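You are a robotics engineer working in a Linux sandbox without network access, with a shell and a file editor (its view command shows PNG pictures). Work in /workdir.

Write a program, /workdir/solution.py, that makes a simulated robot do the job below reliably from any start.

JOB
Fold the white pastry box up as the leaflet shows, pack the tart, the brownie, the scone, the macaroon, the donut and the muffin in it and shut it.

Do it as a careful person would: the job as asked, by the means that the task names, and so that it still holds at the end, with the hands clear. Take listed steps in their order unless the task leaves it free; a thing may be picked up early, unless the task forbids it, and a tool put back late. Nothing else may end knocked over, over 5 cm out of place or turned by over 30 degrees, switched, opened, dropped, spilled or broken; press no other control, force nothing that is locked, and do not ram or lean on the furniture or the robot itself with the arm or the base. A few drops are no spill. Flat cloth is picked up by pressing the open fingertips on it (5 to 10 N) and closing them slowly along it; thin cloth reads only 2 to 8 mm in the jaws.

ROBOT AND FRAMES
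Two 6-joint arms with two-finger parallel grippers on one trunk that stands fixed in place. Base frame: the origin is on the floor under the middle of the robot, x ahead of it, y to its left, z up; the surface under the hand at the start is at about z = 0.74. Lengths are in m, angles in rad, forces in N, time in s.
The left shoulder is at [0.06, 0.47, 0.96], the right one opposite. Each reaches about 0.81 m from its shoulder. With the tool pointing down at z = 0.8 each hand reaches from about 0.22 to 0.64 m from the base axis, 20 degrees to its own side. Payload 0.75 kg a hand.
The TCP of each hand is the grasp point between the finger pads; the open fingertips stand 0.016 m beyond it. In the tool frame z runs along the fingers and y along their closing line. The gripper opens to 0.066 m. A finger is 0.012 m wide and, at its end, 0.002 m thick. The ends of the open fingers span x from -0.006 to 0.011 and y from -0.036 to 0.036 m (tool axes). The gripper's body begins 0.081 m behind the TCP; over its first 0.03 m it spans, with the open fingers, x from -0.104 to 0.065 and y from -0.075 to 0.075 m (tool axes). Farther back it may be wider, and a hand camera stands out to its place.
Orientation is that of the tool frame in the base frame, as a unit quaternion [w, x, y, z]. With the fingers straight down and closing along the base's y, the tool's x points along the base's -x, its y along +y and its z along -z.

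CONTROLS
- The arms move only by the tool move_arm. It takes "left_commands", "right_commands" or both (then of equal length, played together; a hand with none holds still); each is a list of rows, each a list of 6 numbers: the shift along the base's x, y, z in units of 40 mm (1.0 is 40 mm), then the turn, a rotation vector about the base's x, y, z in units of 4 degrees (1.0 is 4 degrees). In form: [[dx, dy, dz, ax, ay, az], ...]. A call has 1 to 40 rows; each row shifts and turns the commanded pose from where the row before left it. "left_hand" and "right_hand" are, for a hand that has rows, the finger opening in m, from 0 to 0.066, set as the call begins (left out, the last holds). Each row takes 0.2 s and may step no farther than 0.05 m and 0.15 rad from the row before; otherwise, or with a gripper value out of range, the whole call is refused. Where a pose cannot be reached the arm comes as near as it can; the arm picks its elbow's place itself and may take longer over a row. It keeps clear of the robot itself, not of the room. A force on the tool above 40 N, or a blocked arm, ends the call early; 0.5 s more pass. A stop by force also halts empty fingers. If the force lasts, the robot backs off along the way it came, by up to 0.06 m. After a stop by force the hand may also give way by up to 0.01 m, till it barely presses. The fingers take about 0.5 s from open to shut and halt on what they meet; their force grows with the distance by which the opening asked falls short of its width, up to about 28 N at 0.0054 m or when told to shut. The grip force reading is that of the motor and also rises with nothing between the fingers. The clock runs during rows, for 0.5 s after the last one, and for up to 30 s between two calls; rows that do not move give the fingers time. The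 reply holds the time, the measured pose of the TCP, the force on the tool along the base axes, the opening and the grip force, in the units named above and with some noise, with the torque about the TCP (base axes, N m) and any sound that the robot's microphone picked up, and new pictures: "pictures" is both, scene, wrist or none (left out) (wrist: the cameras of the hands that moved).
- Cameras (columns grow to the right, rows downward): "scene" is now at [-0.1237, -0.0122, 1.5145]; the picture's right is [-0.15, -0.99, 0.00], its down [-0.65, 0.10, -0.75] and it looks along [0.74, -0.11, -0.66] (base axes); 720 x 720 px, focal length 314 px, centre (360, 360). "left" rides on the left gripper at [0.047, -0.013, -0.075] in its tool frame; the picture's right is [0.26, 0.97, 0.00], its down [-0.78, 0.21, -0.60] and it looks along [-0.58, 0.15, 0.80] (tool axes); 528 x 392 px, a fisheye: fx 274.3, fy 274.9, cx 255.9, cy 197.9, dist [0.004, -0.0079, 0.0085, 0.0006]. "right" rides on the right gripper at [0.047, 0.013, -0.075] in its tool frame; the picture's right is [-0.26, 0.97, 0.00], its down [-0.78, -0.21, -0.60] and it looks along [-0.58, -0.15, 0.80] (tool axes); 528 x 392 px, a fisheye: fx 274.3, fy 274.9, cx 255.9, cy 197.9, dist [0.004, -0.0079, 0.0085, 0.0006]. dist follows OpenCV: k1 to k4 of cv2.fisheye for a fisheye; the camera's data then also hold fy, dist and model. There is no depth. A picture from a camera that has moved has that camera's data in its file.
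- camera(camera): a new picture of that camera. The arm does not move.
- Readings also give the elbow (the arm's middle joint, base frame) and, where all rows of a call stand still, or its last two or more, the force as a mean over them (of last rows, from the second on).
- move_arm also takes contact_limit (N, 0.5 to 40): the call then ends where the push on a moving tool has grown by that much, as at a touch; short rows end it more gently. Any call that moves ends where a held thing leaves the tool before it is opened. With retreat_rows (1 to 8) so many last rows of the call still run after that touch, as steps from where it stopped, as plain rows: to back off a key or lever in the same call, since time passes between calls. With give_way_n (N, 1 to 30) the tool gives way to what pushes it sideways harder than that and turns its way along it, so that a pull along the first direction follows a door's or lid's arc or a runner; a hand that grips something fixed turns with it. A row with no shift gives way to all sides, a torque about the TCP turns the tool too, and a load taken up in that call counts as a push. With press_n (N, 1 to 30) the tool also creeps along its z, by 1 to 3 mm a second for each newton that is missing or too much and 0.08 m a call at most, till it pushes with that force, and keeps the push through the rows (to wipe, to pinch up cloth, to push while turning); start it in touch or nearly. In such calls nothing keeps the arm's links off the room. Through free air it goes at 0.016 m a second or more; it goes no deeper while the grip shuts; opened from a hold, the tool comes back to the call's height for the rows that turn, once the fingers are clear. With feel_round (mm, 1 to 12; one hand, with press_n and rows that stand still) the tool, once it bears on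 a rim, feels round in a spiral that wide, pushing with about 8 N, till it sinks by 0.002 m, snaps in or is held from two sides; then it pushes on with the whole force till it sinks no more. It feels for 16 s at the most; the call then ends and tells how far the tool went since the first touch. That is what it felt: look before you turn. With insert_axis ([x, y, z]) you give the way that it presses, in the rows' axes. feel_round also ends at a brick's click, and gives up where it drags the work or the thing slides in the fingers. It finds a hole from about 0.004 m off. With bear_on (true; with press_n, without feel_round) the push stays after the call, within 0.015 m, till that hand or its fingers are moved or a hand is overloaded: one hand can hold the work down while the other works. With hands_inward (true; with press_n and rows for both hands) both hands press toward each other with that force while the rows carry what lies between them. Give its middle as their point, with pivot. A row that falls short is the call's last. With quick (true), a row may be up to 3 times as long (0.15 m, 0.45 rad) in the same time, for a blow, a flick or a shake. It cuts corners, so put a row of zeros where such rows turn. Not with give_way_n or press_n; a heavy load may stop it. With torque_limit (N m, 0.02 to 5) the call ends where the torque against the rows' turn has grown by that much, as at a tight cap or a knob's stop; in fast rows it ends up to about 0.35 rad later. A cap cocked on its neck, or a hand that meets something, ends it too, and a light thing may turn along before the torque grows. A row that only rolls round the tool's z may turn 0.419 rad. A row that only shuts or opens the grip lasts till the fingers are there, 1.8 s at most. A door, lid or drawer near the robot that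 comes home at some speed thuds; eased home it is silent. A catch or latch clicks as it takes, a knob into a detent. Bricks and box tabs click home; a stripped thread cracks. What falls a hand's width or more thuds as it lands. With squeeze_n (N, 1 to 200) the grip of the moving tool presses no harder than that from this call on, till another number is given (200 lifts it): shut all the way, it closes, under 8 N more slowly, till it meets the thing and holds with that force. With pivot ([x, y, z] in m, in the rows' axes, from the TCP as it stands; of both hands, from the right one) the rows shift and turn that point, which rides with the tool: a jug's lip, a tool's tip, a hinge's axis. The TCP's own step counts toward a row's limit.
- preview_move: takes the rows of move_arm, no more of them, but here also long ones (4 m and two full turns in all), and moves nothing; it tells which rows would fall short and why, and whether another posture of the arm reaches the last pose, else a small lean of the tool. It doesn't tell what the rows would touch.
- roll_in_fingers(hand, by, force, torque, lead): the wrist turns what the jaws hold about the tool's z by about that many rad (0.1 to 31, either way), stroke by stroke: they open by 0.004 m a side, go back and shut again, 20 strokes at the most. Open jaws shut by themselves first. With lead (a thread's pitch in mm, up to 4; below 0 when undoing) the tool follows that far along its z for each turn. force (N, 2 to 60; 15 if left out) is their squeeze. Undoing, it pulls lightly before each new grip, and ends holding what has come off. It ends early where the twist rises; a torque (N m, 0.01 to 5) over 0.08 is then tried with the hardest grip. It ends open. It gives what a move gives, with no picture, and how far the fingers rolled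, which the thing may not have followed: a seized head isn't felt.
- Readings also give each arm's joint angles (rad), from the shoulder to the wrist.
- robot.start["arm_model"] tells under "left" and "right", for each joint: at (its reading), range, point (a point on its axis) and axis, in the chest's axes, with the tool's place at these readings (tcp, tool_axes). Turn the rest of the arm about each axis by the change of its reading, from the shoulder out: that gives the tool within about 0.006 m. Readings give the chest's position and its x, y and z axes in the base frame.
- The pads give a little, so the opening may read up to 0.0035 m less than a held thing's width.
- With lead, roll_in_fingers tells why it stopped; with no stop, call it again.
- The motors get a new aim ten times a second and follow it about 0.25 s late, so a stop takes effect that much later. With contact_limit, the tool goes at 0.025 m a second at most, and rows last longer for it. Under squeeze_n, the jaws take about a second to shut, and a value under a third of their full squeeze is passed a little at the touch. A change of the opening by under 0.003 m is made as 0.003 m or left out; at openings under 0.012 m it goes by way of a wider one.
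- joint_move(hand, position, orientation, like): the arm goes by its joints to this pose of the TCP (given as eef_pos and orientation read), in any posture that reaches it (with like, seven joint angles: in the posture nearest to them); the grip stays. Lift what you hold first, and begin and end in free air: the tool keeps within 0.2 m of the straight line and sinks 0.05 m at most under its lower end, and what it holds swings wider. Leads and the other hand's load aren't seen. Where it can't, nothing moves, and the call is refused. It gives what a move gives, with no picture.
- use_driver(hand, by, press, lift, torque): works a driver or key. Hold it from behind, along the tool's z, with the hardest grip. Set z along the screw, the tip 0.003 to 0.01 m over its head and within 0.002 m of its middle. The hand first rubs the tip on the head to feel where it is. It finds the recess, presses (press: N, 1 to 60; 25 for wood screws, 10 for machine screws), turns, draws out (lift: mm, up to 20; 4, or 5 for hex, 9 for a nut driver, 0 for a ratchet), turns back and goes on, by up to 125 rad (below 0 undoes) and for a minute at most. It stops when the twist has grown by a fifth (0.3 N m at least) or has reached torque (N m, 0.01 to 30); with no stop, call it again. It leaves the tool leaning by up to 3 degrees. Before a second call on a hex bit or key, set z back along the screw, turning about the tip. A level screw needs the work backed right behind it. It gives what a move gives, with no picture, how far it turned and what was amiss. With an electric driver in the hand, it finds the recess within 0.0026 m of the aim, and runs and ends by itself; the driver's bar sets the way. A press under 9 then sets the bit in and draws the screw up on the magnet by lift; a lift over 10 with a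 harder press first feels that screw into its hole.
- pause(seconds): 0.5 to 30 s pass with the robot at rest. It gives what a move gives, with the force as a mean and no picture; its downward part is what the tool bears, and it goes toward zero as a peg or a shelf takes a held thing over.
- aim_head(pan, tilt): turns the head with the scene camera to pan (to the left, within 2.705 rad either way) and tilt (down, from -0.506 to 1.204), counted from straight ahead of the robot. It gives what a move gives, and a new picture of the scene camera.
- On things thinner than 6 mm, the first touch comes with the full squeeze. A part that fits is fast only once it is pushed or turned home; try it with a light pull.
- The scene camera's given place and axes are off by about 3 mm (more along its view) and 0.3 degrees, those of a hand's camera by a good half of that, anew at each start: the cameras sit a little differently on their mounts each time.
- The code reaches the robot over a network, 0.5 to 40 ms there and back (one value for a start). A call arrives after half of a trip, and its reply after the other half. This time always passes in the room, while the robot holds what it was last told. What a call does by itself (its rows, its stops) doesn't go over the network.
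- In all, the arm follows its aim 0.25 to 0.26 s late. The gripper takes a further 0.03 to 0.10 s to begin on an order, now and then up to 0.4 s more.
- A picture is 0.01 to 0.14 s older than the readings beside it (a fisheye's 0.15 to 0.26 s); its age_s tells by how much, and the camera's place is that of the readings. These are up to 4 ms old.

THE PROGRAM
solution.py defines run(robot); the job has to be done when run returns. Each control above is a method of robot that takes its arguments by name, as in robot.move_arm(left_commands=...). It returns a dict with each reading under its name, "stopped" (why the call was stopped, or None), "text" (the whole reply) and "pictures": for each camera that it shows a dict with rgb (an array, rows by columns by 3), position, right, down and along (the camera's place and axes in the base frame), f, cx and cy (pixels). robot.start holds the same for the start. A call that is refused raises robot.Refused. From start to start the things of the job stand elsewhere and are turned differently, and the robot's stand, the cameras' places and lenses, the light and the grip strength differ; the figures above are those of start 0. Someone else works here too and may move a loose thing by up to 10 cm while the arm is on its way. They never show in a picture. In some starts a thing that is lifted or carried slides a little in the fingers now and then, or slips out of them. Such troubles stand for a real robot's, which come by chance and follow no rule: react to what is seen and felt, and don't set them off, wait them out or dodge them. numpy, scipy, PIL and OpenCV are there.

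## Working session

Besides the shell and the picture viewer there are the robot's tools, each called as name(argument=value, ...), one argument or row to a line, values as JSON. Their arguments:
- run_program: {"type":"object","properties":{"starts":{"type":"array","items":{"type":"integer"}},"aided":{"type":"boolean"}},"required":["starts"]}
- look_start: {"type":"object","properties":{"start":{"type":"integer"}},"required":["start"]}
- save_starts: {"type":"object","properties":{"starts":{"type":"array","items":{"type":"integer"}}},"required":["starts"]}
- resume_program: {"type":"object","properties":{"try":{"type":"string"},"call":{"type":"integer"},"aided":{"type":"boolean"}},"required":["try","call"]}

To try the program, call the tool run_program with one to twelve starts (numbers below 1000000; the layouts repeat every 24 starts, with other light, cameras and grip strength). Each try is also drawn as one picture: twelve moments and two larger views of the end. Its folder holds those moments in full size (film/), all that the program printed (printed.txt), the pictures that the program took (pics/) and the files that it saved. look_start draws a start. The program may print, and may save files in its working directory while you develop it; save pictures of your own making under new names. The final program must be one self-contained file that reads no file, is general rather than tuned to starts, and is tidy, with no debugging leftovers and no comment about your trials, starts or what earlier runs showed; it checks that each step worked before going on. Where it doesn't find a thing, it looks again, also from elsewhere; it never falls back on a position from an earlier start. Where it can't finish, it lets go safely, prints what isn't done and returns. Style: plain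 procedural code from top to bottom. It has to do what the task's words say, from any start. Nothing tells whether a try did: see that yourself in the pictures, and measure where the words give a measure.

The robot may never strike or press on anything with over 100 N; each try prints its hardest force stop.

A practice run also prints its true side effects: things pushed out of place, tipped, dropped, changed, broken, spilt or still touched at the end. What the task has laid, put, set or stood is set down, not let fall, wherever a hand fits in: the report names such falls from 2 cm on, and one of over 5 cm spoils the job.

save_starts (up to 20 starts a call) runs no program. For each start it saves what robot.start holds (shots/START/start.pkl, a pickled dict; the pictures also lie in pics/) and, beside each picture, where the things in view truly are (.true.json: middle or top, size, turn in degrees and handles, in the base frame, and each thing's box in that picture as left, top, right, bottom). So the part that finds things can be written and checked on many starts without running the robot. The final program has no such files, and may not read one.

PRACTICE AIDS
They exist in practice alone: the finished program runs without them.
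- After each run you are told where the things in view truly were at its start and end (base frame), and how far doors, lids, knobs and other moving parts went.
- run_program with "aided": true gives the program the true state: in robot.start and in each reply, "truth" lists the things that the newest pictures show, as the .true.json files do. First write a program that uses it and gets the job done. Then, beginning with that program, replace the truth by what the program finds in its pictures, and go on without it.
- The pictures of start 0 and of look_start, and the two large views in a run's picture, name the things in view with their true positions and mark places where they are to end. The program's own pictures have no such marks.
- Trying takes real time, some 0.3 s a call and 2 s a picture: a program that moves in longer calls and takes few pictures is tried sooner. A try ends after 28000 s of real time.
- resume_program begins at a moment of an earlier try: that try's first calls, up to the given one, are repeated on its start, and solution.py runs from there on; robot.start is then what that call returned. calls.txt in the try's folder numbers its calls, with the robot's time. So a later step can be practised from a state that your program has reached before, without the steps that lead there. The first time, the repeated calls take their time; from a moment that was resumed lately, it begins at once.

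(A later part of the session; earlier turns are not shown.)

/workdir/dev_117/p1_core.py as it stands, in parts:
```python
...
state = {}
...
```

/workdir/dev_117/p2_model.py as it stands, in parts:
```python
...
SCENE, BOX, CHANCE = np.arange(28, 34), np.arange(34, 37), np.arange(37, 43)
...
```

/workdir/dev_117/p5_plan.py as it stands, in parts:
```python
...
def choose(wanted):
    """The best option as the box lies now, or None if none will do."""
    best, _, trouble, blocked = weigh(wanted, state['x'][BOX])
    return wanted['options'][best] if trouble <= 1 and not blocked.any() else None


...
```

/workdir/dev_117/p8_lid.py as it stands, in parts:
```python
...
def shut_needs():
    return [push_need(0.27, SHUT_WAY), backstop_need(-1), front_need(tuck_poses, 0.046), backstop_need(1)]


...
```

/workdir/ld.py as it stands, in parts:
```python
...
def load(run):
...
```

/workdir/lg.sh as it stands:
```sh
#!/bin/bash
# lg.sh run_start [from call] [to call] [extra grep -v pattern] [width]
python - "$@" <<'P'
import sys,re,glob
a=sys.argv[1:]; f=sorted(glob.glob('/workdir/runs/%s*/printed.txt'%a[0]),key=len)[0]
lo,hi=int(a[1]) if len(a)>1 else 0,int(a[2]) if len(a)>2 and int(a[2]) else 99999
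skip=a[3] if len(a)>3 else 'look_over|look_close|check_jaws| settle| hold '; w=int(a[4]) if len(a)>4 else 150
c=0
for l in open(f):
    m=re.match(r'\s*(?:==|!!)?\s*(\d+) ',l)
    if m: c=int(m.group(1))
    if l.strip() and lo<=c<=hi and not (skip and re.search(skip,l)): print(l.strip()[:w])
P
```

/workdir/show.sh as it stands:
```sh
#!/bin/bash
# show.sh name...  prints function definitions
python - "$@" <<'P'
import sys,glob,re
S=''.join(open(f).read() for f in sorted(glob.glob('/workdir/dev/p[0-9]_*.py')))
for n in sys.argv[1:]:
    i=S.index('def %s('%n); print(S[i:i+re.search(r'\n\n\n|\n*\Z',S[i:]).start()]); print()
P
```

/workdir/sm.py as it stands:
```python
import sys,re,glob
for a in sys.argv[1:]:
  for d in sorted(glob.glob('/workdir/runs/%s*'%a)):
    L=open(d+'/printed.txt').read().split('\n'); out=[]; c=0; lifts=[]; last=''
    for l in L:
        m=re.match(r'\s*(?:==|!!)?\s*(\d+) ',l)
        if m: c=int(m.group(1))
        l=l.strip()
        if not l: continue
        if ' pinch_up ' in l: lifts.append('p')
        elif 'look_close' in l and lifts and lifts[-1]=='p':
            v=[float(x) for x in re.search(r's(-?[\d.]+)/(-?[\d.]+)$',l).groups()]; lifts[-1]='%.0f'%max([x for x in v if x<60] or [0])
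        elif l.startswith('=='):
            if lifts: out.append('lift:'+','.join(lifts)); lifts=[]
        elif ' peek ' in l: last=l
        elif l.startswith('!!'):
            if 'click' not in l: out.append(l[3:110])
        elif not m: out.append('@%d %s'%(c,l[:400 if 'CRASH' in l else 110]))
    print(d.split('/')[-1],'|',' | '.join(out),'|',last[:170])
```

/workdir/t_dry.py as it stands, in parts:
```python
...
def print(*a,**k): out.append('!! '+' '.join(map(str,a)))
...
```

```bash
cd /workdir; python sm.py 117; cat o1.txt; for s in 1010 1016 1023 1031; do echo == $s; grep -v '^ *\[' runs/117_start$s/printed.txt | tail -12 | cut -c1-220; done
```

```text
117_start1010 | @39 making room for a side wall: the pastry is not in the jaws | lift:2,12 | lift:3,14 | @408 raising the front wall: the front wall stays down | 453 ['stopped in row 5 (right hand): the held thing left the tool; the commanded pose is now the measured o | @471 rolling the front wall: the tabs did not click home | @820 shutting the lid: the lid springs open | @845 shutting the lid: the lid springs open | @870 shutting the lid: the lid springs open | @895 shutting the lid: the lid springs open | @895 Not done: shutting the lid, and all that follows it. | @895 END 897 1968.1 | 787 peek cpu 1  box(354,39,-12.5)
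117_start1016 | lift:0,11 | lift:0,14 | 285 ["left hand out of reach, approached as far as the arm can: row 1 (row 1: the arm can't take that pose  | 403 ['stopped in row 5 (right hand): the held thing left the tool; the commanded pose is now the measured o | @566 packing the pastries: the pastry is not in the jaws | 572 ['stopped in row 16 (right hand): the held thing left the tool; the commanded pose is now the measured  | @586 packing the pastries: stopped in row 16 (right hand): the held thing left the tool; the commanded pose is now  | @679 shutting the lid: the lid springs open | @704 shutting the lid: the lid springs open | @729 shutting the lid: the lid springs open | @754 shutting the lid: the lid springs open | @754 Not done: shutting the lid, and all that follows it. | @754 END 756 1707.6 | 646 peek cpu 1  box(403,26,-1.2)
117_start1023 | lift:1,11 | lift:-1,-1,4,14 | 335 ['left hand out of reach, approached as far as the arm can: row 2 (row 2: joint 6 at its end (1 is at t | @347 folding in the ears: a pose was out of reach | @350 folding in the ears: the hands cannot reach the work | @352 folding in the ears: the hands cannot reach the work | @354 folding in the ears: the hands cannot reach the work | @354 Not done: folding in the ears, and all that follows it. | @354 END 354 711.3 | 309 peek cpu 3  box(329,176,22.8)
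117_start1031 | lift:1,11 | 225 ['stopped in row 3 (left hand): the held thing left the tool; the commanded pose is now the measured on | @229 folding up the other side wall: the side wall does not stand | @274 folding up the other side wall: the side wall does not stand | lift:-1,-1,14 | 395 ['left hand out of reach, approached as far as the arm can: row 2 (row 2: joint 6 at its end (1 is at t | @407 folding in the ears: a pose was out of reach | @410 folding in the ears: the hands cannot reach the work | @412 folding in the ears: the hands cannot reach the work | @414 folding in the ears: the hands cannot reach the work | @414 Not done: folding in the ears, and all that follows it. | @414 END 414 907.6 | 369 peek cpu 3  box(320,219,27.8)
carry_pastry/carry_pastry right 8/16 s1.40 q[35.4 43.8 85.4 -2.8  5.8  3. ] reach 0.484 tcp[ 569.7 -108.9  804.1] lean 45
<a side: maL(46,-4) [328,180,38] <other side: maR(47,-20) doR(54,-26) [406,139,28] 83s <fold_side side-: [430,138,34] <fold_ear front ear-: [375,124,23] <fold_ear front ear+: [329,102,48] <squeeze_ear back ear-: [392,124,23] <front: [354,135,23] <lid: taR(55,-18) scR(63,-11) [421,-17,8] <packing: [393,-4,8] brR maR taR scR muR doR DONE
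<a side: maL(46,-4) [328,180,38] <other side: maR(47,-20) doR(54,-26) [406,139,28] 83s <fold_side side-: [430,138,34] <fold_ear front ear-: [375,124,23] <fold_ear front ear+: [329,102,48] <squeeze_ear back ear-: [392,124,23] <front: [354,135,23] <lid: taR(55,-18) scR(63,-11) [421,-17,8] <packing: [393,-4,8] brR maR taR scR muR doR DONE <a side: scR(47,-20) muL(54,5) [310,145,31] <other side: taR(44,-13) brR(63,-20) muR(56,-27) [402,144,28] 115s <fold_ear front ear+: [329,98,49] <squeeze_ear back ear-: [404,118,32] <front: [306,101,3] <lid: taR(57,1) [418,-15,8] <packing: [379,15,-7] taR scR maR doR brR muR DONE
<a side: maL(46,-4) [328,180,38] <other side: maR(47,-20) doR(54,-26) [406,139,28] 83s <fold_side side-: [430,138,34] <fold_ear front ear-: [375,124,23] <fold_ear front ear+: [329,102,48] <squeeze_ear back ear-: [392,124,23] <front: [354,135,23] <lid: taR(55,-18) scR(63,-11) [421,-17,8] <packing: [393,-4,8] brR maR taR scR muR doR DONE <a side: scR(47,-20) muL(54,5) [310,145,31] <other side: taR(44,-13) brR(63,-20) muR(56,-27) [402,144,28] 115s <fold_ear front ear+: [329,98,49] <squeeze_ear back ear-: [404,118,32] <front: [306,101,3] <lid: taR(57,1) [418,-15,8] <packing: [379,15,-7] taR scR maR doR brR muR DONE <a side: doR(61,-22) muL(48,-5) [356,200,37] <other side: scR(28,0) muR(61,-14) [382,122,28] <fold_side side+: [391,123,48] [395,116,33] <fold_ear back ear-: [420,140,43] <fold_ear front ear-: [385,141,33] <fold_ear front ear+: [328,162,48] <squeeze_ear back ear-: [405,120,33] <front: [378,115,27] <lid: brR(37,-9) [517,16,38] <raise_back : [459,81,28] <packing: taR(54,-27) brR(27,11) [430,-43,13] scR maR muR taR doR !! packing the pastries: no hand can take a pastry to the box !! packing the pastries: no hand can take a pastry to the box !! packing the pastries: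 no hand can take a pastry to the box !! packing the pastries: no hand can take a pastry to the box GAVE UP
fold_ear left 3/46 s1.40 q[-31.1  35.6  93.6  -4.2  31.7 178.2] reach 0.456 tcp[502.5 194.3 790.5] lean 19
fold_ear/approach/travel left 37/82 s1.43 q[ -22.7   22.   106.6  -14.4   54.1 -178.9] reach 0.408 tcp[410.2 280.1 833.1] lean 12
<a side: maL(46,-4) [328,180,38] <other side: maR(47,-20) doR(54,-26) [406,139,28] 83s <fold_side side-: [430,138,34] <fold_ear front ear-: [375,124,23] <fold_ear front ear+: [329,102,48] <squeeze_ear back ear-: [392,124,23] <front: [354,135,23] <lid: taR(55,-18) scR(63,-11) [421,-17,8] <packing: [393,-4,8] brR maR taR scR muR doR DONE <a side: scR(47,-20) muL(54,5) [310,145,31] <other side: taR(44,-13) brR(63,-20) muR(56,-27) [402,144,28] 115s <fold_ear front ear+: [329,98,49] <squeeze_ear back ear-: [404,118,32] <front: [306,101,3] <lid: taR(57,1) [418,-15,8] <packing: [379,15,-7] taR scR maR doR brR muR DONE <a side: doR(61,-22) muL(48,-5) [356,200,37] <other side: scR(28,0) muR(61,-14) [382,122,28] <fold_side side+: [391,123,48] [395,116,33] <fold_ear back ear-: [420,140,43] <fold_ear front ear-: [385,141,33] <fold_ear front ear+: [328,162,48] <squeeze_ear back ear-: [405,120,33] <front: [378,115,27] <lid: brR(37,-9) [517,16,38] <raise_back : [459,81,28] <packing: taR(54,-27) brR(27,11) [430,-43,13] scR maR muR taR doR !! packing the pastries: no hand can take a pastry to the box !! packing the pastries: no hand can take a pastry to the box !! packing the pastries: no hand can take a pastry to the box !! packing the pastries: no hand can take a pastry to the box GAVE UP <a side: scL(37,-7) doL(30,-2) <other side: maR(45,-18) muL(46,-7) [404,174,38] 88s <fold_ear front ear-: [329,223,27] <fold_ear front ear+: [329,201,47] <squeeze_ear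 back ear-: [415,175,38] <front: [366,183,33] <lid: scR(52,-24) muR(56,-19) brR(61,-12) doR(25,2) [429,-37,13] <packing: [433,-18,9] maR doL brR muR scR taR DONE
== 1010
shutting the lid: the lid springs open
    871 look_over 133/173 box(444,-34,13.7)
    871 settle [-105.     0.3]
    873 look_over 133/171 box(444,-34,13.7)
    873 look_close right box(444,-34,13.7) s90.0/90.0
    880 look_over 119/154 box(442,-33,13.7)
    880 look_close right box(443,-32,13.7) s90.0/90.0
    895 judge 2 [255, 256, 315, -419] box(444,-32,13.6) 
shutting the lid: the lid springs open
Not done: shutting the lid, and all that follows it.
END 897 1968.1
                                                                                                                                                                                                                            
== 1016
shutting the lid: the lid springs open
    730 look_over 164/204 box(473,-37,9.0)
    730 settle [-90.    0.3]
    732 look_over 164/204 box(473,-37,9.1)
    732 look_close right box(473,-37,9.1) s90.0/90.0
    739 look_over 157/202 box(472,-34,9.0)
    739 look_close right box(472,-35,8.9) s90.0/90.0
    754 judge 2 [330, 330, 358, -303] box(473,-35,8.8) 
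shutting the lid: the lid springs open
Not done: shutting the lid, and all that follows it.
END 756 1707.6
                                                                                                                                                                                                                            
== 1023
    352 look_over 227/238 box(331,185,42.4)
    352 find_pastries (577,-50)0.90 (355,-125)0.89 (499,-104)0.83 (475,-197)0.83 (430,-68)0.74 (622,-176)0.73
    352 move_box [330.6 184.8  42.4]
folding in the ears: the hands cannot reach the work
    353 look_over 227/238 box(331,185,42.4)
    354 look_over 228/238 box(331,185,42.4)
    354 find_pastries (577,-50)0.90 (355,-125)0.89 (499,-104)0.84 (475,-197)0.83 (430,-68)0.74 (622,-176)0.73
    354 move_box [330.5 184.8  42.4]
folding in the ears: the hands cannot reach the work
Not done: folding in the ears, and all that follows it.
END 354 711.3
                                                                                                                                                                                                                            
== 1031
    412 look_over 232/248 box(335,181,42.7)
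    412 find_pastries (541,-80)0.93 (649,-209)0.90 (436,-68)0.84 (421,-146)0.80 (355,-71)0.75 (496,-215)0.70
    412 move_box [334.9 180.9  42.7]
folding in the ears: the hands cannot reach the work
    413 look_over 232/250 box(335,181,42.7)
    414 look_over 232/249 box(335,181,42.7)
    414 find_pastries (541,-80)0.93 (649,-209)0.90 (436,-68)0.84 (421,-146)0.80 (355,-71)0.75 (496,-215)0.70
    414 move_box [335.  180.9  42.7]
folding in the ears: the hands cannot reach the work
Not done: folding in the ears, and all that follows it.
END 414 907.6
                                                                                                                                                                                                                            
```

```bash
cd /workdir && cat dev/p8_lid.py | sed -n '/^def raise_back/,$p'; ./lg.sh 117_start1010 780 822 | cut -c1-200
```

```text
def raise_back():
    """The right hand tips the box till the left one gets under the lid, which then stands the back wall up."""
    option, flat = take_box(push_need, 0.31, RAISE_WAY), crease_angle('back') < 25
    tip_box(0)
    behind = behind_lid(option)
    travel('left', behind, 0.09, grip={'left': 0.0})
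    tip_box(PITCH + 1 if flat else 0)
    move({'left': [push_pose(*option, *RAISE_WAY[0])]})
    tip_box(0)
    move({'left': [push_pose(*option, *step) for step in RAISE_WAY]}, touching=('left',), wait=45)
    move({'left': [push_pose(*option, *step) for step in RAISE_WAY[::-1]] + [behind]}, touching=('left',), step=0.012, look=True)
    if judge('left', [{'back': back, 'lid': lid} for back, lid in ((32, 10), (0, 0))]) != 0:
        raise Mishap('the back wall does not rise')


def backstop_pose(end, heading, lean, gap):
    """The open fingertips stand outside the front wall (end -1) or the back wall (end 1)."""
    heading = box_heading(heading - 90 * end)
    return tip_pose(box_point(0, end * (END_Y + 0.004 + gap), 0.034 + 0.005 * end), tool_axes(heading, about_z(heading)[:, 0], lean))


def backstop_need(end):
    return need('left' if end > 0 else 'right', product((0, 10, -10), (50, 45, 55) if end < 0 else (40, 30, 50)),
                lambda *option: [backstop_pose(end, *option, gap) for gap in (0.0, 0.03)],
                lambda heading, lean: (heading / 20) ** 2 + ((lean - 45 + 5 * end) / 40) ** 2, 0.04)


def tuck_poses(spot):
    return [inner_pose(spot, *step) for step in TUCK_PATH]


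def shut_needs():
    return [push_need(0.27, SHUT_WAY), backstop_need(-1), front_need(tuck_poses, 0.046), backstop_need(1)]


def shut_lid():
    """The left hand lowers the lid; the right one takes it over, bends the flap in and presses it home.
    Each time the other hand keeps the box from sliding. The flap's spring then holds the lid shut."""
    needs = shut_needs()
    settle(*needs, lifts_lid=True)
    push, front, tuck, back = (insist(wanted) for wanted in needs)
    approach('right', raised(backstop_pose(-1, *front, 0.03), 0.07), 0.04)
    move({'right': [backstop_pose(-1, *front, gap) for gap in (0.02, 0.0)]}, step=0.01)
    travel('left', behind_lid(push), 0.09, grip={'left': 0.0})
    move({'left': [push_pose(*push, *step) for step in SHUT_WAY]}, touching=('left',), step=0.012, wait=20)
    set_creases({'back': 90, 'lid': SHUT_WAY[-1][1]}, 0.03)
    state['arm']['left']['holds'] = 'lid'
    move({'right': [backstop_pose(-1, *front, 0.05)]})
    approach('right', inner_pose(crease_spot('front', *tuck), -0.02, 0.15, -25, 0.046), 0.046, height=0.1)
    spot = crease_spot('front', *tuck)
    poses = tuck_poses(spot)
    move({'right': poses[:2]}, step=0.01, touching=('right',))
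    lift_off('left', 0.04)
    state['arm']['left']['holds'] = None
    move({'left': [raised(backstop_pose(1, *back, 0.025), 0.11), backstop_pose(1, *back, 0.025)]}, grip={'left': 0.04})
    move({'left': [backstop_pose(1, *back, 0.0)]}, step=0.006, touching=('left',))
    for pose, step in zip(poses[2:-1], TUCK_PATH[2:]):
        move({'right': [pose]}, grip={'right': step[3]}, step=0.004, degrees=3, touching=('right',), wait=1)
    move({'right': poses[-1:]}, push={'right': pressing(6, inner_tip(spot, OPEN))}, step=0.003, wait=60)
    move({'right': [inner_pose(spot, 0.051, 0.075, 0, OPEN)]}, step=0.002, touching=('right',))
    move({'left': [backstop_pose(1, *back, 0.04), raised(backstop_pose(1, *back, 0.04), 0.1)]}, step=0.012)
    move({'right': [inner_pose(spot, -0.03, 0.15, -25, OPEN)]}, wait=15, look=True)
    judge('right', [{'back': back, 'lid': lid, 'flap': flap} for back, lid, flap in ((88, 90, 90), (87, 80, 90), (80, 65, 72), (48, 42, 70))])
    if crease_angle('back') + crease_angle('lid') < 174:
        raise Mishap('the lid springs open')


def lid_needs():
    needs = [rim_need(name) for name in WINGS + ('flap',)] + [flatten_need(name) for name in WINGS]
    return needs + [grasp_need(), push_need(0.31, RAISE_WAY)]


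783 see_pastries (382,-28)0.81
784 peek cpu 1  box(354,40,-12.1)
== 784 t=1626 checking the table ()
787 peek cpu 1  box(354,39,-12.5)
== 787 t=1631 shutting the lid ()
796 carry_box right ('front', 0.0, -1, 0) [ 88.9 -78.7  25.6] box(438,-42,14.0)
796 move_box [442.5 -40.   13. ]
820 judge 2 [242, 240, 311, -492] box(440,-40,13.5)
shutting the lid: the lid springs open
```

View /workdir/runs/117_start1010/film.png

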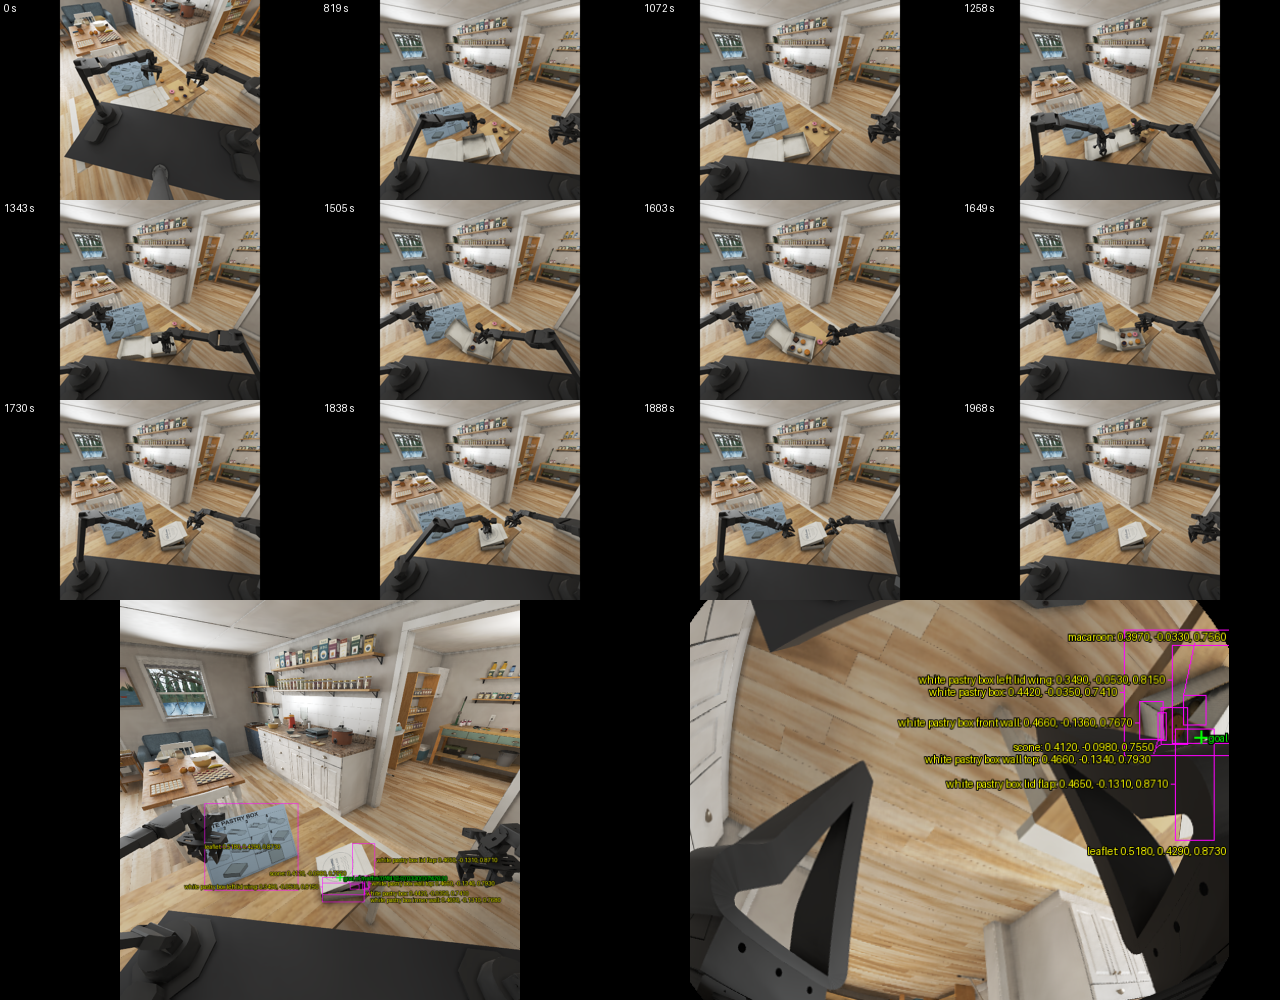

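```bash
cd /workdir && sed -n '1,/^def raise_back/p' dev/p8_lid.py; for s in 1010 1016; do grep -n -A9 "flap',)" runs/117_start$s/printed.txt | cut -c1-200 | head -14; done; sed -n '797,822p' runs/117_start1010/calls.txt | cut -c1-150; ls runs/117_start1010/pics | tail -50 | tr '\n' ' '
```

```text
# ---------------------------------------------------------------- the lid's wings and flap
# The right hand holds the box by its front wall and tips it up, so that the left one can get round the lid.

WINGS = ('wing-', 'wing+')
PITCH, DROOP = 25, -7
OVER_WING = ((0.026, 0.055, 15), (0.028, 0.012, 15), (0.05, 0.008, 3))
FLATTEN = ((0.051, 5, 0.06), (0.053, 11, 0.054), (0.055, 17, 0.049), (0.057, 22, 0.044), (0.058, 25, 0.038), (0.058, 23, 0.031),
           (0.058, 19, 0.025), (0.057, 15, 0.021))


def grasp_pose(frame, point, way, flip):
    """The jaws hold a panel by its faces; `point` is the TCP and `way` the fingers' direction on the flat blank."""
    rotation, shift = frame
    along, across = rotation @ unit([*way, 0]), flip * rotation[:, 2]
    return rotation @ np.array(point) + shift, np.column_stack([np.cross(across, along), across, along])


def tipped(pose, pitch, swing):
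    """Where a pose goes when the box is tipped up about its front crease and swung about the middle of that."""
    return turned_pose(pose, box_point(0, -END_Y), turn(UP, swing) @ turn(box_way(1, 0), pitch))


def front_grasp(offset, flip, lean, height=0.036):
    way = np.sin(np.radians(lean)), np.cos(np.radians(lean))
    return grasp_pose(frames_with({'floor': 0, 'front': 90})['front'], (offset, -END_Y - height, 0.0023), way, flip)


def grasp_need():
    return need('right', product((0.0, -0.03, -0.06, 0.03), (1, -1), range(-40, 41, 10)),
                lambda *option: [tipped(front_grasp(*option), *stance) for stance in ((0, 0), (PITCH, 0), (40, -10))],
                lambda offset, flip, lean: (offset / 0.15) ** 2 + (lean / 60) ** 2, 0.01)


def tip_box(pitch, swing=0):
    """The right hand tips the box up about its front crease, and swings it while it is up."""
    (pose, box), (pitch_now, swing_now), poses = state['grasp'], state['stance'], []
    if (pitch, swing) == state['stance']:
        return
    high, state['x'][BOX], state['stance'] = max(pitch, pitch_now), box, (pitch, swing)
    for start, end in (((pitch_now, swing_now), (high, swing_now)), ((high, swing_now), (high, swing)), ((high, swing), (pitch, swing))):
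        poses += [tipped(pose, *stance) for stance in np.linspace(start, end, int(np.abs(np.subtract(end, start)).max() / 3) + 2)[1:]]
    state['x'][BOX] = np.r_[tipped((box_point(0, 0), np.eye(3)), 0, swing)[0][:2], box[2] + np.radians(swing)]
    set_creases({'floor': pitch, 'back': DROOP if pitch else 0}, 0.05 if pitch else 0.002)
    move({'right': poses}, touching=('right',), wait=1)


def take_box(need_of, *arguments):
    """Hold the box by its front wall; returns the best option for what the left hand wants to do then."""
    if state['arm']['right']['holds']:
        tip_box(state['stance'][0])
    if not state['arm']['right']['holds'] or choose(need_of(*arguments)) is None:
        let_go()
        option = settle(grasp_need(), need_of(*arguments), lifts_lid=True)
        rest('left')
        approach('right', front_grasp(*option, 0.085), 0.03)
        grasp_card('right', front_grasp(*option), 'the front wall', 0.003, 0.009)
        state['arm']['right']['holds'], state['stance'] = 'box', (0, 0)
        state['grasp'] = (front_grasp(*option), state['x'][BOX].copy())
    check_jaws('right', 'the front wall', 0.003, 0.009)
    wanted = need_of(*arguments)
    return wanted['options'][weigh(wanted, state['x'][BOX])[0]]


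def rim_grasp(name, flip, slant, angle, back=0.0, creases=()):
    """The jaws hold a wing by its far end, or the flap by its middle. The fingers point along the lid, but for a slant."""
    side, way = PANELS[name][2][0], turn(UP, slant) @ [0, -1, 0]
    point = np.array([side * (LID_X + 0.031), 0.342 if side else 0.402, 0.0]) - back * way
    return grasp_pose(frames_with({**dict(creases), name: angle})[name], point, way[:2], flip)


def rim_need(name):
    creases = {'floor': 0, 'back': DROOP}

    def poses_of(pitch, swing, *grasp):
        steps = ((0, 0.05), (0, 0), (45, 0), (90, 0), (130, 0), (72, 0.07))
        return [tipped(rim_grasp(name, *grasp, *step, creases), pitch, swing) for step in steps]

    pitches, slants = ((PITCH, 21, 18), (0, 20, -20)) if name == 'flap' else ((PITCH, 32, 40), (0,))
    wanted = need('left', product(pitches, (0, -10, -20, 10), (1, -1), slants), poses_of,
                  lambda pitch, swing, flip, slant: ((pitch - PITCH) / 20) ** 2 + (swing / 35) ** 2 + (slant / 20) ** 2, 0.01)
    lid = card_points('lid', creases)[::3]
    wanted['lid'] = in_box([[tipped((point, np.eye(3)), *option[:2])[0] for point in lid] for option in wanted['options']])
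    return wanted


def fold_rim(name):
    """Take a wing or the flap by its faces and turn it up, well past the square."""
    option, most = take_box(rim_need, name), 135 if name == 'flap' else 125
    stance, grasp = option[:2], option[2:]
    if stance != state['stance']:
        rest('left')
    tip_box(*stance)
    look_over()
    start = np.clip(crease_angle(name), 0, 75)
    approach('left', rim_grasp(name, *grasp, start, 0.05), 0.05, height=0.2)
    grasp_card('left', rim_grasp(name, *grasp, start), 'the rim of the lid')
    move({'left': [rim_grasp(name, *grasp, angle) for angle in np.arange(most, start, -6)[::-1]]}, degrees=8.2, touching=('left',), wait=1)
    held = jaws('left')[0] > 0.0004
    move({'left': [rim_grasp(name, *grasp, angle) for angle in np.linspace(most, 72, 10)[1:]]}, degrees=8.2, touching=('left',))
    set_jaws('left', 0.025)
    move({'left': [rim_grasp(name, *grasp, 72, 0.07)]}, look=not held)
    set_creases({name: spring_back(most) + 2})
    folded = held or judge('left', [{name: angle} for angle in (65, 40, 20, 0)]) == 0
    if stance[1]:
        rest('left')
    if not folded:
        raise Mishap('the rim of the lid slipped out of the jaws')


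def flatten_need(name):
    steps = [(*step, OPEN) for step in OVER_WING] + [(depth, 0.0, tilt, opening) for depth, tilt, opening in FLATTEN[::2]]
    return need('left', product((0.0, 0.02, -0.02), (1, -1), (0, 10, -10, 20, -20)),
                lambda *option: [inner_pose(crease_spot(name, *option), *step) for step in steps],
                lambda offset, finger, lean: (offset / 0.1) ** 2 + (lean / 30) ** 2, 0.04)


def flatten_wing(name):
    """Pin the lid with one fingertip and hold a wing flat on it with the other, so that it stays in past the square."""
    option = take_box(flatten_need, name)
    tip_box(0)
    approach('left', inner_pose(crease_spot(name, *option), *OVER_WING[0], OPEN), OPEN)
    spot = crease_spot(name, *option)
    move({'left': [inner_pose(spot, *step, OPEN) for step in OVER_WING]}, step=0.01)
    pin('left', spot, 0.05, 0.0, 3, OPEN, 20, wait=1)
    for depth, tilt, opening in FLATTEN:
        pin('left', spot, depth, 0.0, tilt, opening, 20, grip={'left': opening}, wait=1)
    pin('left', spot, depth, 0.0, tilt, opening, 20, wait=35)
    flat = tip_heights('left', spot)[1] < 0.011
    pin('left', spot, depth, 0.0, tilt, opening, 4, wait=2)
    for depth, tilt, opening in FLATTEN[-3::-3]:
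        pin('left', spot, depth - 0.006, 0.0, tilt, opening, 6, grip={'left': opening}, wait=1)
    move({'left': [inner_pose(spot, 0.044, 0.07, 0, OPEN)]}, grip={'left': OPEN}, look=True)
    if judge('left', [{name: angle} for angle in (97, 65)]) != 0 or not flat:
        raise Mishap('the wing does not stay in')


# ---------------------------------------------------------------- raising and shutting the lid
# The lid's ways are lists of angles of the back wall and of the lid.

RAISE_WAY = [(back, 0) for back in range(25, 91, 5)] + [(90, lid) for lid in range(5, 31, 5)]
SHUT_WAY = RAISE_WAY[:14] + [(90, lid) for lid in range(8, 74, 5)]
TUCK_PATH = ((0.027, 0.13, -25, 0.046), (0.027, 0.108, -25, 0.046), (0.051, 0.099, -25, 0.046), (0.051, 0.079, -25, 0.046),
             (0.051, 0.079, -12, 0.056), (0.051, 0.078, 0, OPEN), (0.051, 0.052, 0, OPEN))


def push_pose(heading, y, back, lid):
    """The shut fingertips bear on the outside of the lid, at this y of the flat blank."""
    rotation, shift = frames_with({'floor': 0, 'back': back, 'lid': lid})['lid']
    tool = tool_axes(box_heading(heading), about_z(box_heading(heading))[:, 0], np.interp(back + lid, (45, 110, 180), (65, 50, 25)))
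    return tip_pose(rotation @ [0, y, -0.002] + shift, tool)


def push_need(y, way):
    return need('left', product(range(-105, -14, 15), [y]),
                lambda *option: [behind_lid(option)] + [push_pose(*option, *step) for step in way[::3]],
                lambda heading, _: ((heading + 90) / 70) ** 2, 0.0)


def behind_lid(option):
    """The pose from which the fingertips go in under the lid."""
    tcp, tool = push_pose(*option, *RAISE_WAY[0])
    end = in_box(card_points('lid', {'floor': 0, 'flap': 65}))[:, 1].max()
    return tcp + box_way(0, end + 0.02 - in_box(tcp + tool @ TIP)[1]), tool


def raise_back():
275:== 598 t=1218 folding up the wings and the flap ('flap',)
276-    598 check_jaws right 5.7/26
277-    601 look_over 111/118 box(470,24,17.7)
278-    603 look_over 107/116 box(471,24,17.7)
279-    603 look_close left box(471,24,17.7) s90.0/90.0
280-    605 check_jaws left 0.8/26
281-611 peek cpu 1  box(471,24,17.7)
282-== 611 t=1249 pressing in the wings ('wing-',)
283-    612 check_jaws right 5.5/27
284-    615 look_over 164/176 box(457,19,27.2)
219:== 473 t=959 folding up the wings and the flap ('flap',)
220-    474 check_jaws right 5.4/33
221-    476 look_over 274/312 box(436,-44,12.9)
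222-    478 look_over 275/298 box(437,-43,13.0)
223-    478 look_close left box(437,-43,13.0) s90.0/90.0
224-    480 check_jaws left 0.8/28
225-485 peek cpu 1  box(437,-43,13.0)
226-== 485 t=983 pressing in the wings ('wing-',)
227-    485 check_jaws right 5.4/33
228-    488 look_over 176/205 box(436,-41,12.9)
797 1655.5 s move_arm
798 1655.6 s camera
799 1657.8 s move_arm
800 1664.7 s move_arm
801 1673.2 s move_arm
802 1679.1 s move_arm
803 1680.3 s move_arm
804 1685.9 s move_arm
805 1685.9 s camera
806 1688.5 s move_arm
807 1689.4 s move_arm
808 1690.4 s move_arm
809 1693.1 s move_arm
810 1694.6 s move_arm
811 1696.8 s move_arm
812 1698.5 s move_arm
813 1700.2 s move_arm
814 1701.8 s move_arm
815 1710.3 s move_arm
816 1716.7 s move_arm
817 1719.6 s move_arm
818 1722.2 s move_arm
819 1726.9 s move_arm
820 1726.9 s camera
821 1730.1 s camera
822 1735.6 s move_arm
835_right.json 835_right.png 836_scene.json 836_scene.png 850_right.json 850_right.png 851_scene.json 851_scene.png 852_scene.json 852_scene.png 853_right.json 853_right.png 854_scene.json 854_scene.png 860_right.json 860_right.png 861_scene.json 861_scene.png 875_right.json 875_right.png 876_scene.json 876_scene.png 877_scene.json 877_scene.png 878_right.json 878_right.png 879_scene.json 879_scene.png 885_right.json 885_right.png 886_scene.json 886_scene.png 900_right.json 900_right.png 901_scene.json 901_scene.png 902_scene.json 902_scene.png 903_right.json 903_right.png 904_scene.json 904_scene.png 910_right.json 910_right.png 911_scene.json 911_scene.png 925_right.json 925_right.png 926_scene.json 926_scene.png 
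```

```bash
cd /workdir && cat t_v.py; ls runs/117_start1010/pics | grep png | tail -34 | head -14 | tr '\n' ' '; sed -n '797,826p' runs/117_start1010/printed.txt >/dev/null; grep -n "shutting the lid ()" runs/117_start1010/printed.txt; awk '/== 787/,/springs open/' runs/117_start1010/printed.txt | head -40 | cut -c1-200
```

```text
exec(open('/workdir/ld.py').read())
E=load(sys.argv[1]); calls=[int(a) for a in sys.argv[2:]]; ims=[]
for e in E:
    if e['call'] in calls:
        r=e['reply']; v=view_of(e); nxt=[f for f in E if f['call']>e['call']+(e['camera']!='scene')]
        print(e['call'],e['camera'],parts(r),'pitch',[t for t in r['truth'] if t['name']=='white pastry box'][:1] and '', 'est P%.0f B%.0f L%.0f'%tuple(np.degrees(nxt[0]['x'][CREASE[n]]) for n in ('floor','back','lid')) if nxt else '')
        im=v['rgb'].astype(np.uint8).copy()
        if nxt:
            state['x']=nxt[0]['x'].copy(); place_camera(v,state['x'])
            for p in to_pixels(v,card_points()): cv2.circle(im,tuple(int(c) for c in p),1,(255,0,0),-1)
        ims.append(cv2.resize(im[330:680,130:600] if e['camera']=='scene' else im,(528,392),interpolation=cv2.INTER_CUBIC))
sheet(ims,2)
815_scene.png 817_scene.png 818_scene.png 819_scene.png 820_right.png 821_scene.png 827_scene.png 828_right.png 829_scene.png 835_right.png 836_scene.png 850_right.png 851_scene.png 852_scene.png 380:== 787 t=1631 shutting the lid ()
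== 787 t=1631 shutting the lid ()
    788 look_over 120/123 box(354,39,-12.6)
    790 look_over 64/67 box(353,39,-12.7)
    790 look_close right box(352,38,-12.1) s90.0/90.0
    792 check_jaws right 5.5/26
    796 look_over 136/142 box(438,-42,14.0)
    796 carry_box right ('front', 0.0, -1, 0) [ 88.9 -78.7  25.6] box(438,-42,14.0)
    796 move_box [442.5 -40.   13. ]
    796 settle [-105.     0.3]
    798 look_over 178/188 box(439,-42,14.0)
    798 look_close right box(439,-42,14.0) s90.0/90.0
    805 look_over 156/168 box(438,-39,13.4)
    805 look_close right box(439,-40,13.9) s90.0/90.0
    820 judge 2 [242, 240, 311, -492] box(440,-40,13.5) 
shutting the lid: the lid springs open
```

```bash
cd /workdir && python - <<'E'
import cv2,numpy as np
d='runs/117_start1010/pics/'
ims=[]
for n,c in (('818_scene',1),('819_scene',1),('820_right',0),('827_scene',1),('828_right',0),('829_scene',1),('835_right',0),('836_scene',1),('850_right',0)):
    im=cv2.imread(d+n+'.png')
    im=cv2.resize(im[400:600,270:540],(528,392),interpolation=cv2.INTER_CUBIC) if c else im
    cv2.putText(im,n,(5,20),0,0.6,(0,0,255),2); ims.append(im)
cv2.imwrite('pics/m.png',np.vstack([np.hstack(ims[i:i+3]) for i in (0,3,6)]))
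E
```

```text
(no output)
```

View /workdir/pics/m.png

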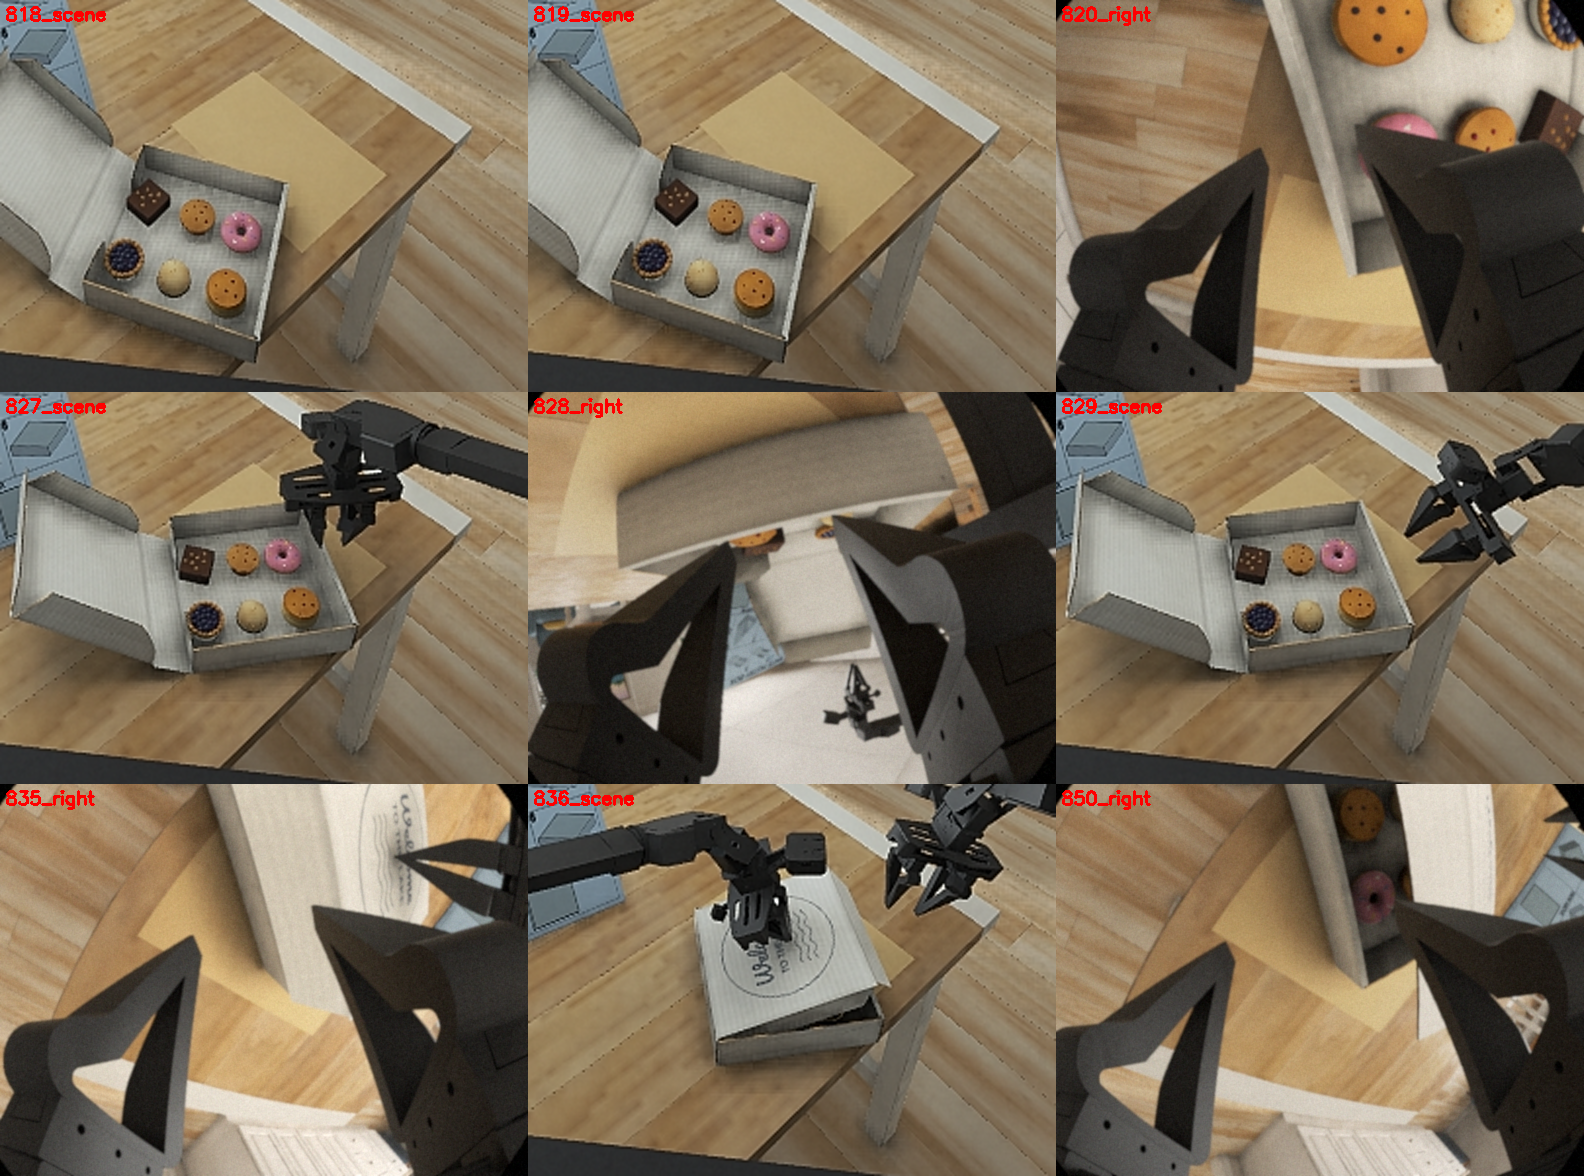

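```bash
cd /workdir && ./show.sh front_need inner_pose inner_tip crease_spot settle insist approach; cat ld.py | head -40; cat st.sh; cat > t_tk.py <<'E'
exec(open('/workdir/ld.py').read())
import re
for run in sys.argv[1:]:
    txt=open(f'runs/{run}/printed.txt').read()
    m=re.search(r'== (\d+) t=\d+ shutting',txt); c=int(m.group(1))
    state.update(pickle.load(open(f'runs/{run}/state_{c}.pkl','rb')))
    b=re.findall(r'look_close right box\(([-\d]+),([-\d]+),([-\d.]+)\)',txt[m.start():].split('judge')[0])[-1]
    state['x'][BOX]=np.array(b,float)/[1000,1000,57.3]
    print(run,b,[choose(w) for w in shut_needs()],'springs' in txt)
E
python t_tk.py 117_start1010 117_start1016 116_start43 116_start44 116_start45 116_start38 116_start42 116_start37
```

```text
def front_need(poses_of, opening, keep_off=None):
    """The right hand works at the front crease; `poses_of` gives its poses for a spot."""
    return need('right', product((0.0, 0.012, -0.012), (1, -1), range(-40, 41, 10)), lambda *option: poses_of(crease_spot('front', *option)),
                lambda offset, finger, lean: (offset / 0.12) ** 2 + (lean / 55) ** 2, opening, keep_off)

def inner_pose(spot, depth, height, tilt, opening):
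    tool = turn(-spot['along'], tilt) @ spot['tool']
    return tip_pose(spot['at'] + depth * spot['inward'] + height * UP, tool, inner_tip(spot, opening))

def inner_tip(spot, opening):
    """The inner fingertip in the tool frame; the outer one for an opening below zero."""
    return lowest_corner(spot['tool'], -spot['finger'] * opening / 2)

def crease_spot(name, offset, finger, lean):
    _, crease, reach, _ = PANELS[name]
    inward = -box_way(*reach)
    along = np.cross(inward, UP)
    tool = turn(inward, lean) @ tool_axes(np.arctan2(along[1], along[0]) + (np.pi if finger > 0 else 0))
    return {'at': box_point(*crease) + offset * along, 'inward': inward, 'along': along, 'tool': tool, 'finger': finger}

def settle(*needs, lifts_lid=False):
    """The best option for the first need; room is made first if one of the needs cannot be met as things lie."""
    if any(choose(wanted) is None for wanted in needs) or box_clearance(state['x'][BOX], lifts_lid) < -0.008:
        make_room(needs, lifts_lid)
    return insist(needs[0])

def insist(wanted):
    option = choose(wanted)
    if option is None:
        raise Mishap('the hands cannot reach the work')
    return option

def approach(hand, pose, opening, **options):
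    """Travel to a pose beside the work and look from there."""
    make_way(hand, pose)
    travel(hand, pose, grip={hand: opening}, squeeze_n=200, look=True, **options)
    look_close(hand)

import pickle,numpy as np,cv2,json,sys,glob
for f in sorted(glob.glob('/workdir/dev/p[0-9]_*.py')): exec(open(f).read())
np.set_printoptions(linewidth=200, precision=1, suppress=True)
def log(run):
    L,m=pickle.load(open(f'/workdir/runs/{run}/log.pkl','rb'))[:2]; state['mount']=m; return L
def sheet(ims,cols,name='m'):
    ims=[np.clip(i,0,255).astype(np.uint8) for i in ims]; ims=[np.dstack([i]*3) if i.ndim==2 else i for i in ims]
    ims+= [np.zeros_like(ims[0])]*(-len(ims)%cols)
    cv2.imwrite(f'/workdir/pics/{name}.png',np.vstack([np.hstack(ims[i:i+cols]) for i in range(0,len(ims),cols)])[...,::-1])
def plot(extra=(),size=440):
    k=size/0.95
    px=lambda p:(int((0.62-p[1])*k*0.85),int((0.85-p[0])*k*0.85+20))
    X,Y=np.meshgrid(np.arange(int(size*0.72)),np.arange(size),indexing='ij')
    P=np.dstack([0.85-(X-20)/k/0.85,0.62-Y/k/0.85,0*X+TABLE+0.001])
    im=np.where((within_table(P)>0)[...,None],[200,170,120],[60,60,60]).astype(np.uint8)
    im[gap_to_leaflet(P)<0.002]=(120,160,230)
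    for pts,c in extra:
        for p in pts: cv2.circle(im,px(p),1,c,-1)
    for p in card_points(): cv2.circle(im,px(p),1,(255,255,255),-1)
    for p in state['loose']: cv2.circle(im,px(p['at']),int(0.025*k*0.85),(200,40,40),-1)
    for h in HANDS:
        for r in (0.56,0.68): cv2.circle(im,px(SHOULDER[h]),int(r*k*0.85),(0,120,0),1)
    return im

def load(run):
    d=glob.glob(f'/workdir/runs/{run}*')[0] if '/' not in run else run
    L,m=pickle.load(open(d+'/log.pkl','rb'))[:2]; state['mount']=m
    files={c:sorted(glob.glob(d+f'/pics/*_{c}.png'),key=lambda f:int(f.split('/')[-1].split('_')[0])) for c in ('scene','left','right')}
    for c in files:
        mine=[e for e in L if c in e[2]['pictures']]
        for e,f in zip(mine[::-1],files[c][::-1]): e[2]['pictures'][c]['file']=f
    last={}
    out=[]
    for call,tag,r,x,cov in L:
        last.update({k:v for k,v in r.items() if k not in('pictures','truth')})
        for c in r['pictures']: out.append({'call':call,'tag':tag,'camera':c,'reply':dict(last,pictures=r['pictures'],truth=r.get('truth',[])),'x':x,'cov':cov})
    return out
def view_of(e):
    r=e['reply']; p=dict(r['pictures'][e['camera']]); p['rgb']=cv2.imread(p['file'])[...,::-1]
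    state['x'],state['cov'],state['reply']=e['x'].copy(),e['cov'].copy(),r
#!/bin/bash
# st.sh run_dir call -> dev/state.py
python - "$1" "$2" <<'P'
import sys,base64,glob
f=sorted(glob.glob(f'/workdir/runs/{sys.argv[1]}*/state_{sys.argv[2]}.pkl'),key=len)[0]
open('/workdir/dev/state.py','w').write('BLOB=%r\n'%base64.b64encode(open(f,'rb').read()).decode())
print(f)
P
117_start1010 ('439', '-40', '13.9') [(-105, 0.27), (0, 50), (-0.012, -1, 0), (0, 50)] True
117_start1016 ('469', '-39', '8.7') [(-90, 0.27), (0, 50), (0.0, -1, -10), (0, 40)] True
116_start43 ('346', '41', '-2.0') [(-105, 0.27), (0, 45), (0.0, -1, 0), (0, 40)] False
116_start44 ('345', '50', '-6.6') [(-105, 0.27), (0, 45), (0.0, -1, 0), (0, 40)] False
116_start45 ('405', '0', '-12.4') [(-90, 0.27), (0, 45), (0.0, -1, 0), (0, 40)] False
116_start38 ('366', '6', '-6.8') [(-105, 0.27), (0, 45), (0.0, -1, 0), (0, 40)] False
116_start42 ('381', '22', '-1.4') [(-105, 0.27), (0, 45), (0.0, -1, 0), (0, 40)] False
116_start37 ('346', '40', '-2.3') [(-105, 0.27), (0, 45), (0.0, -1, 0), (0, 40)] False
```

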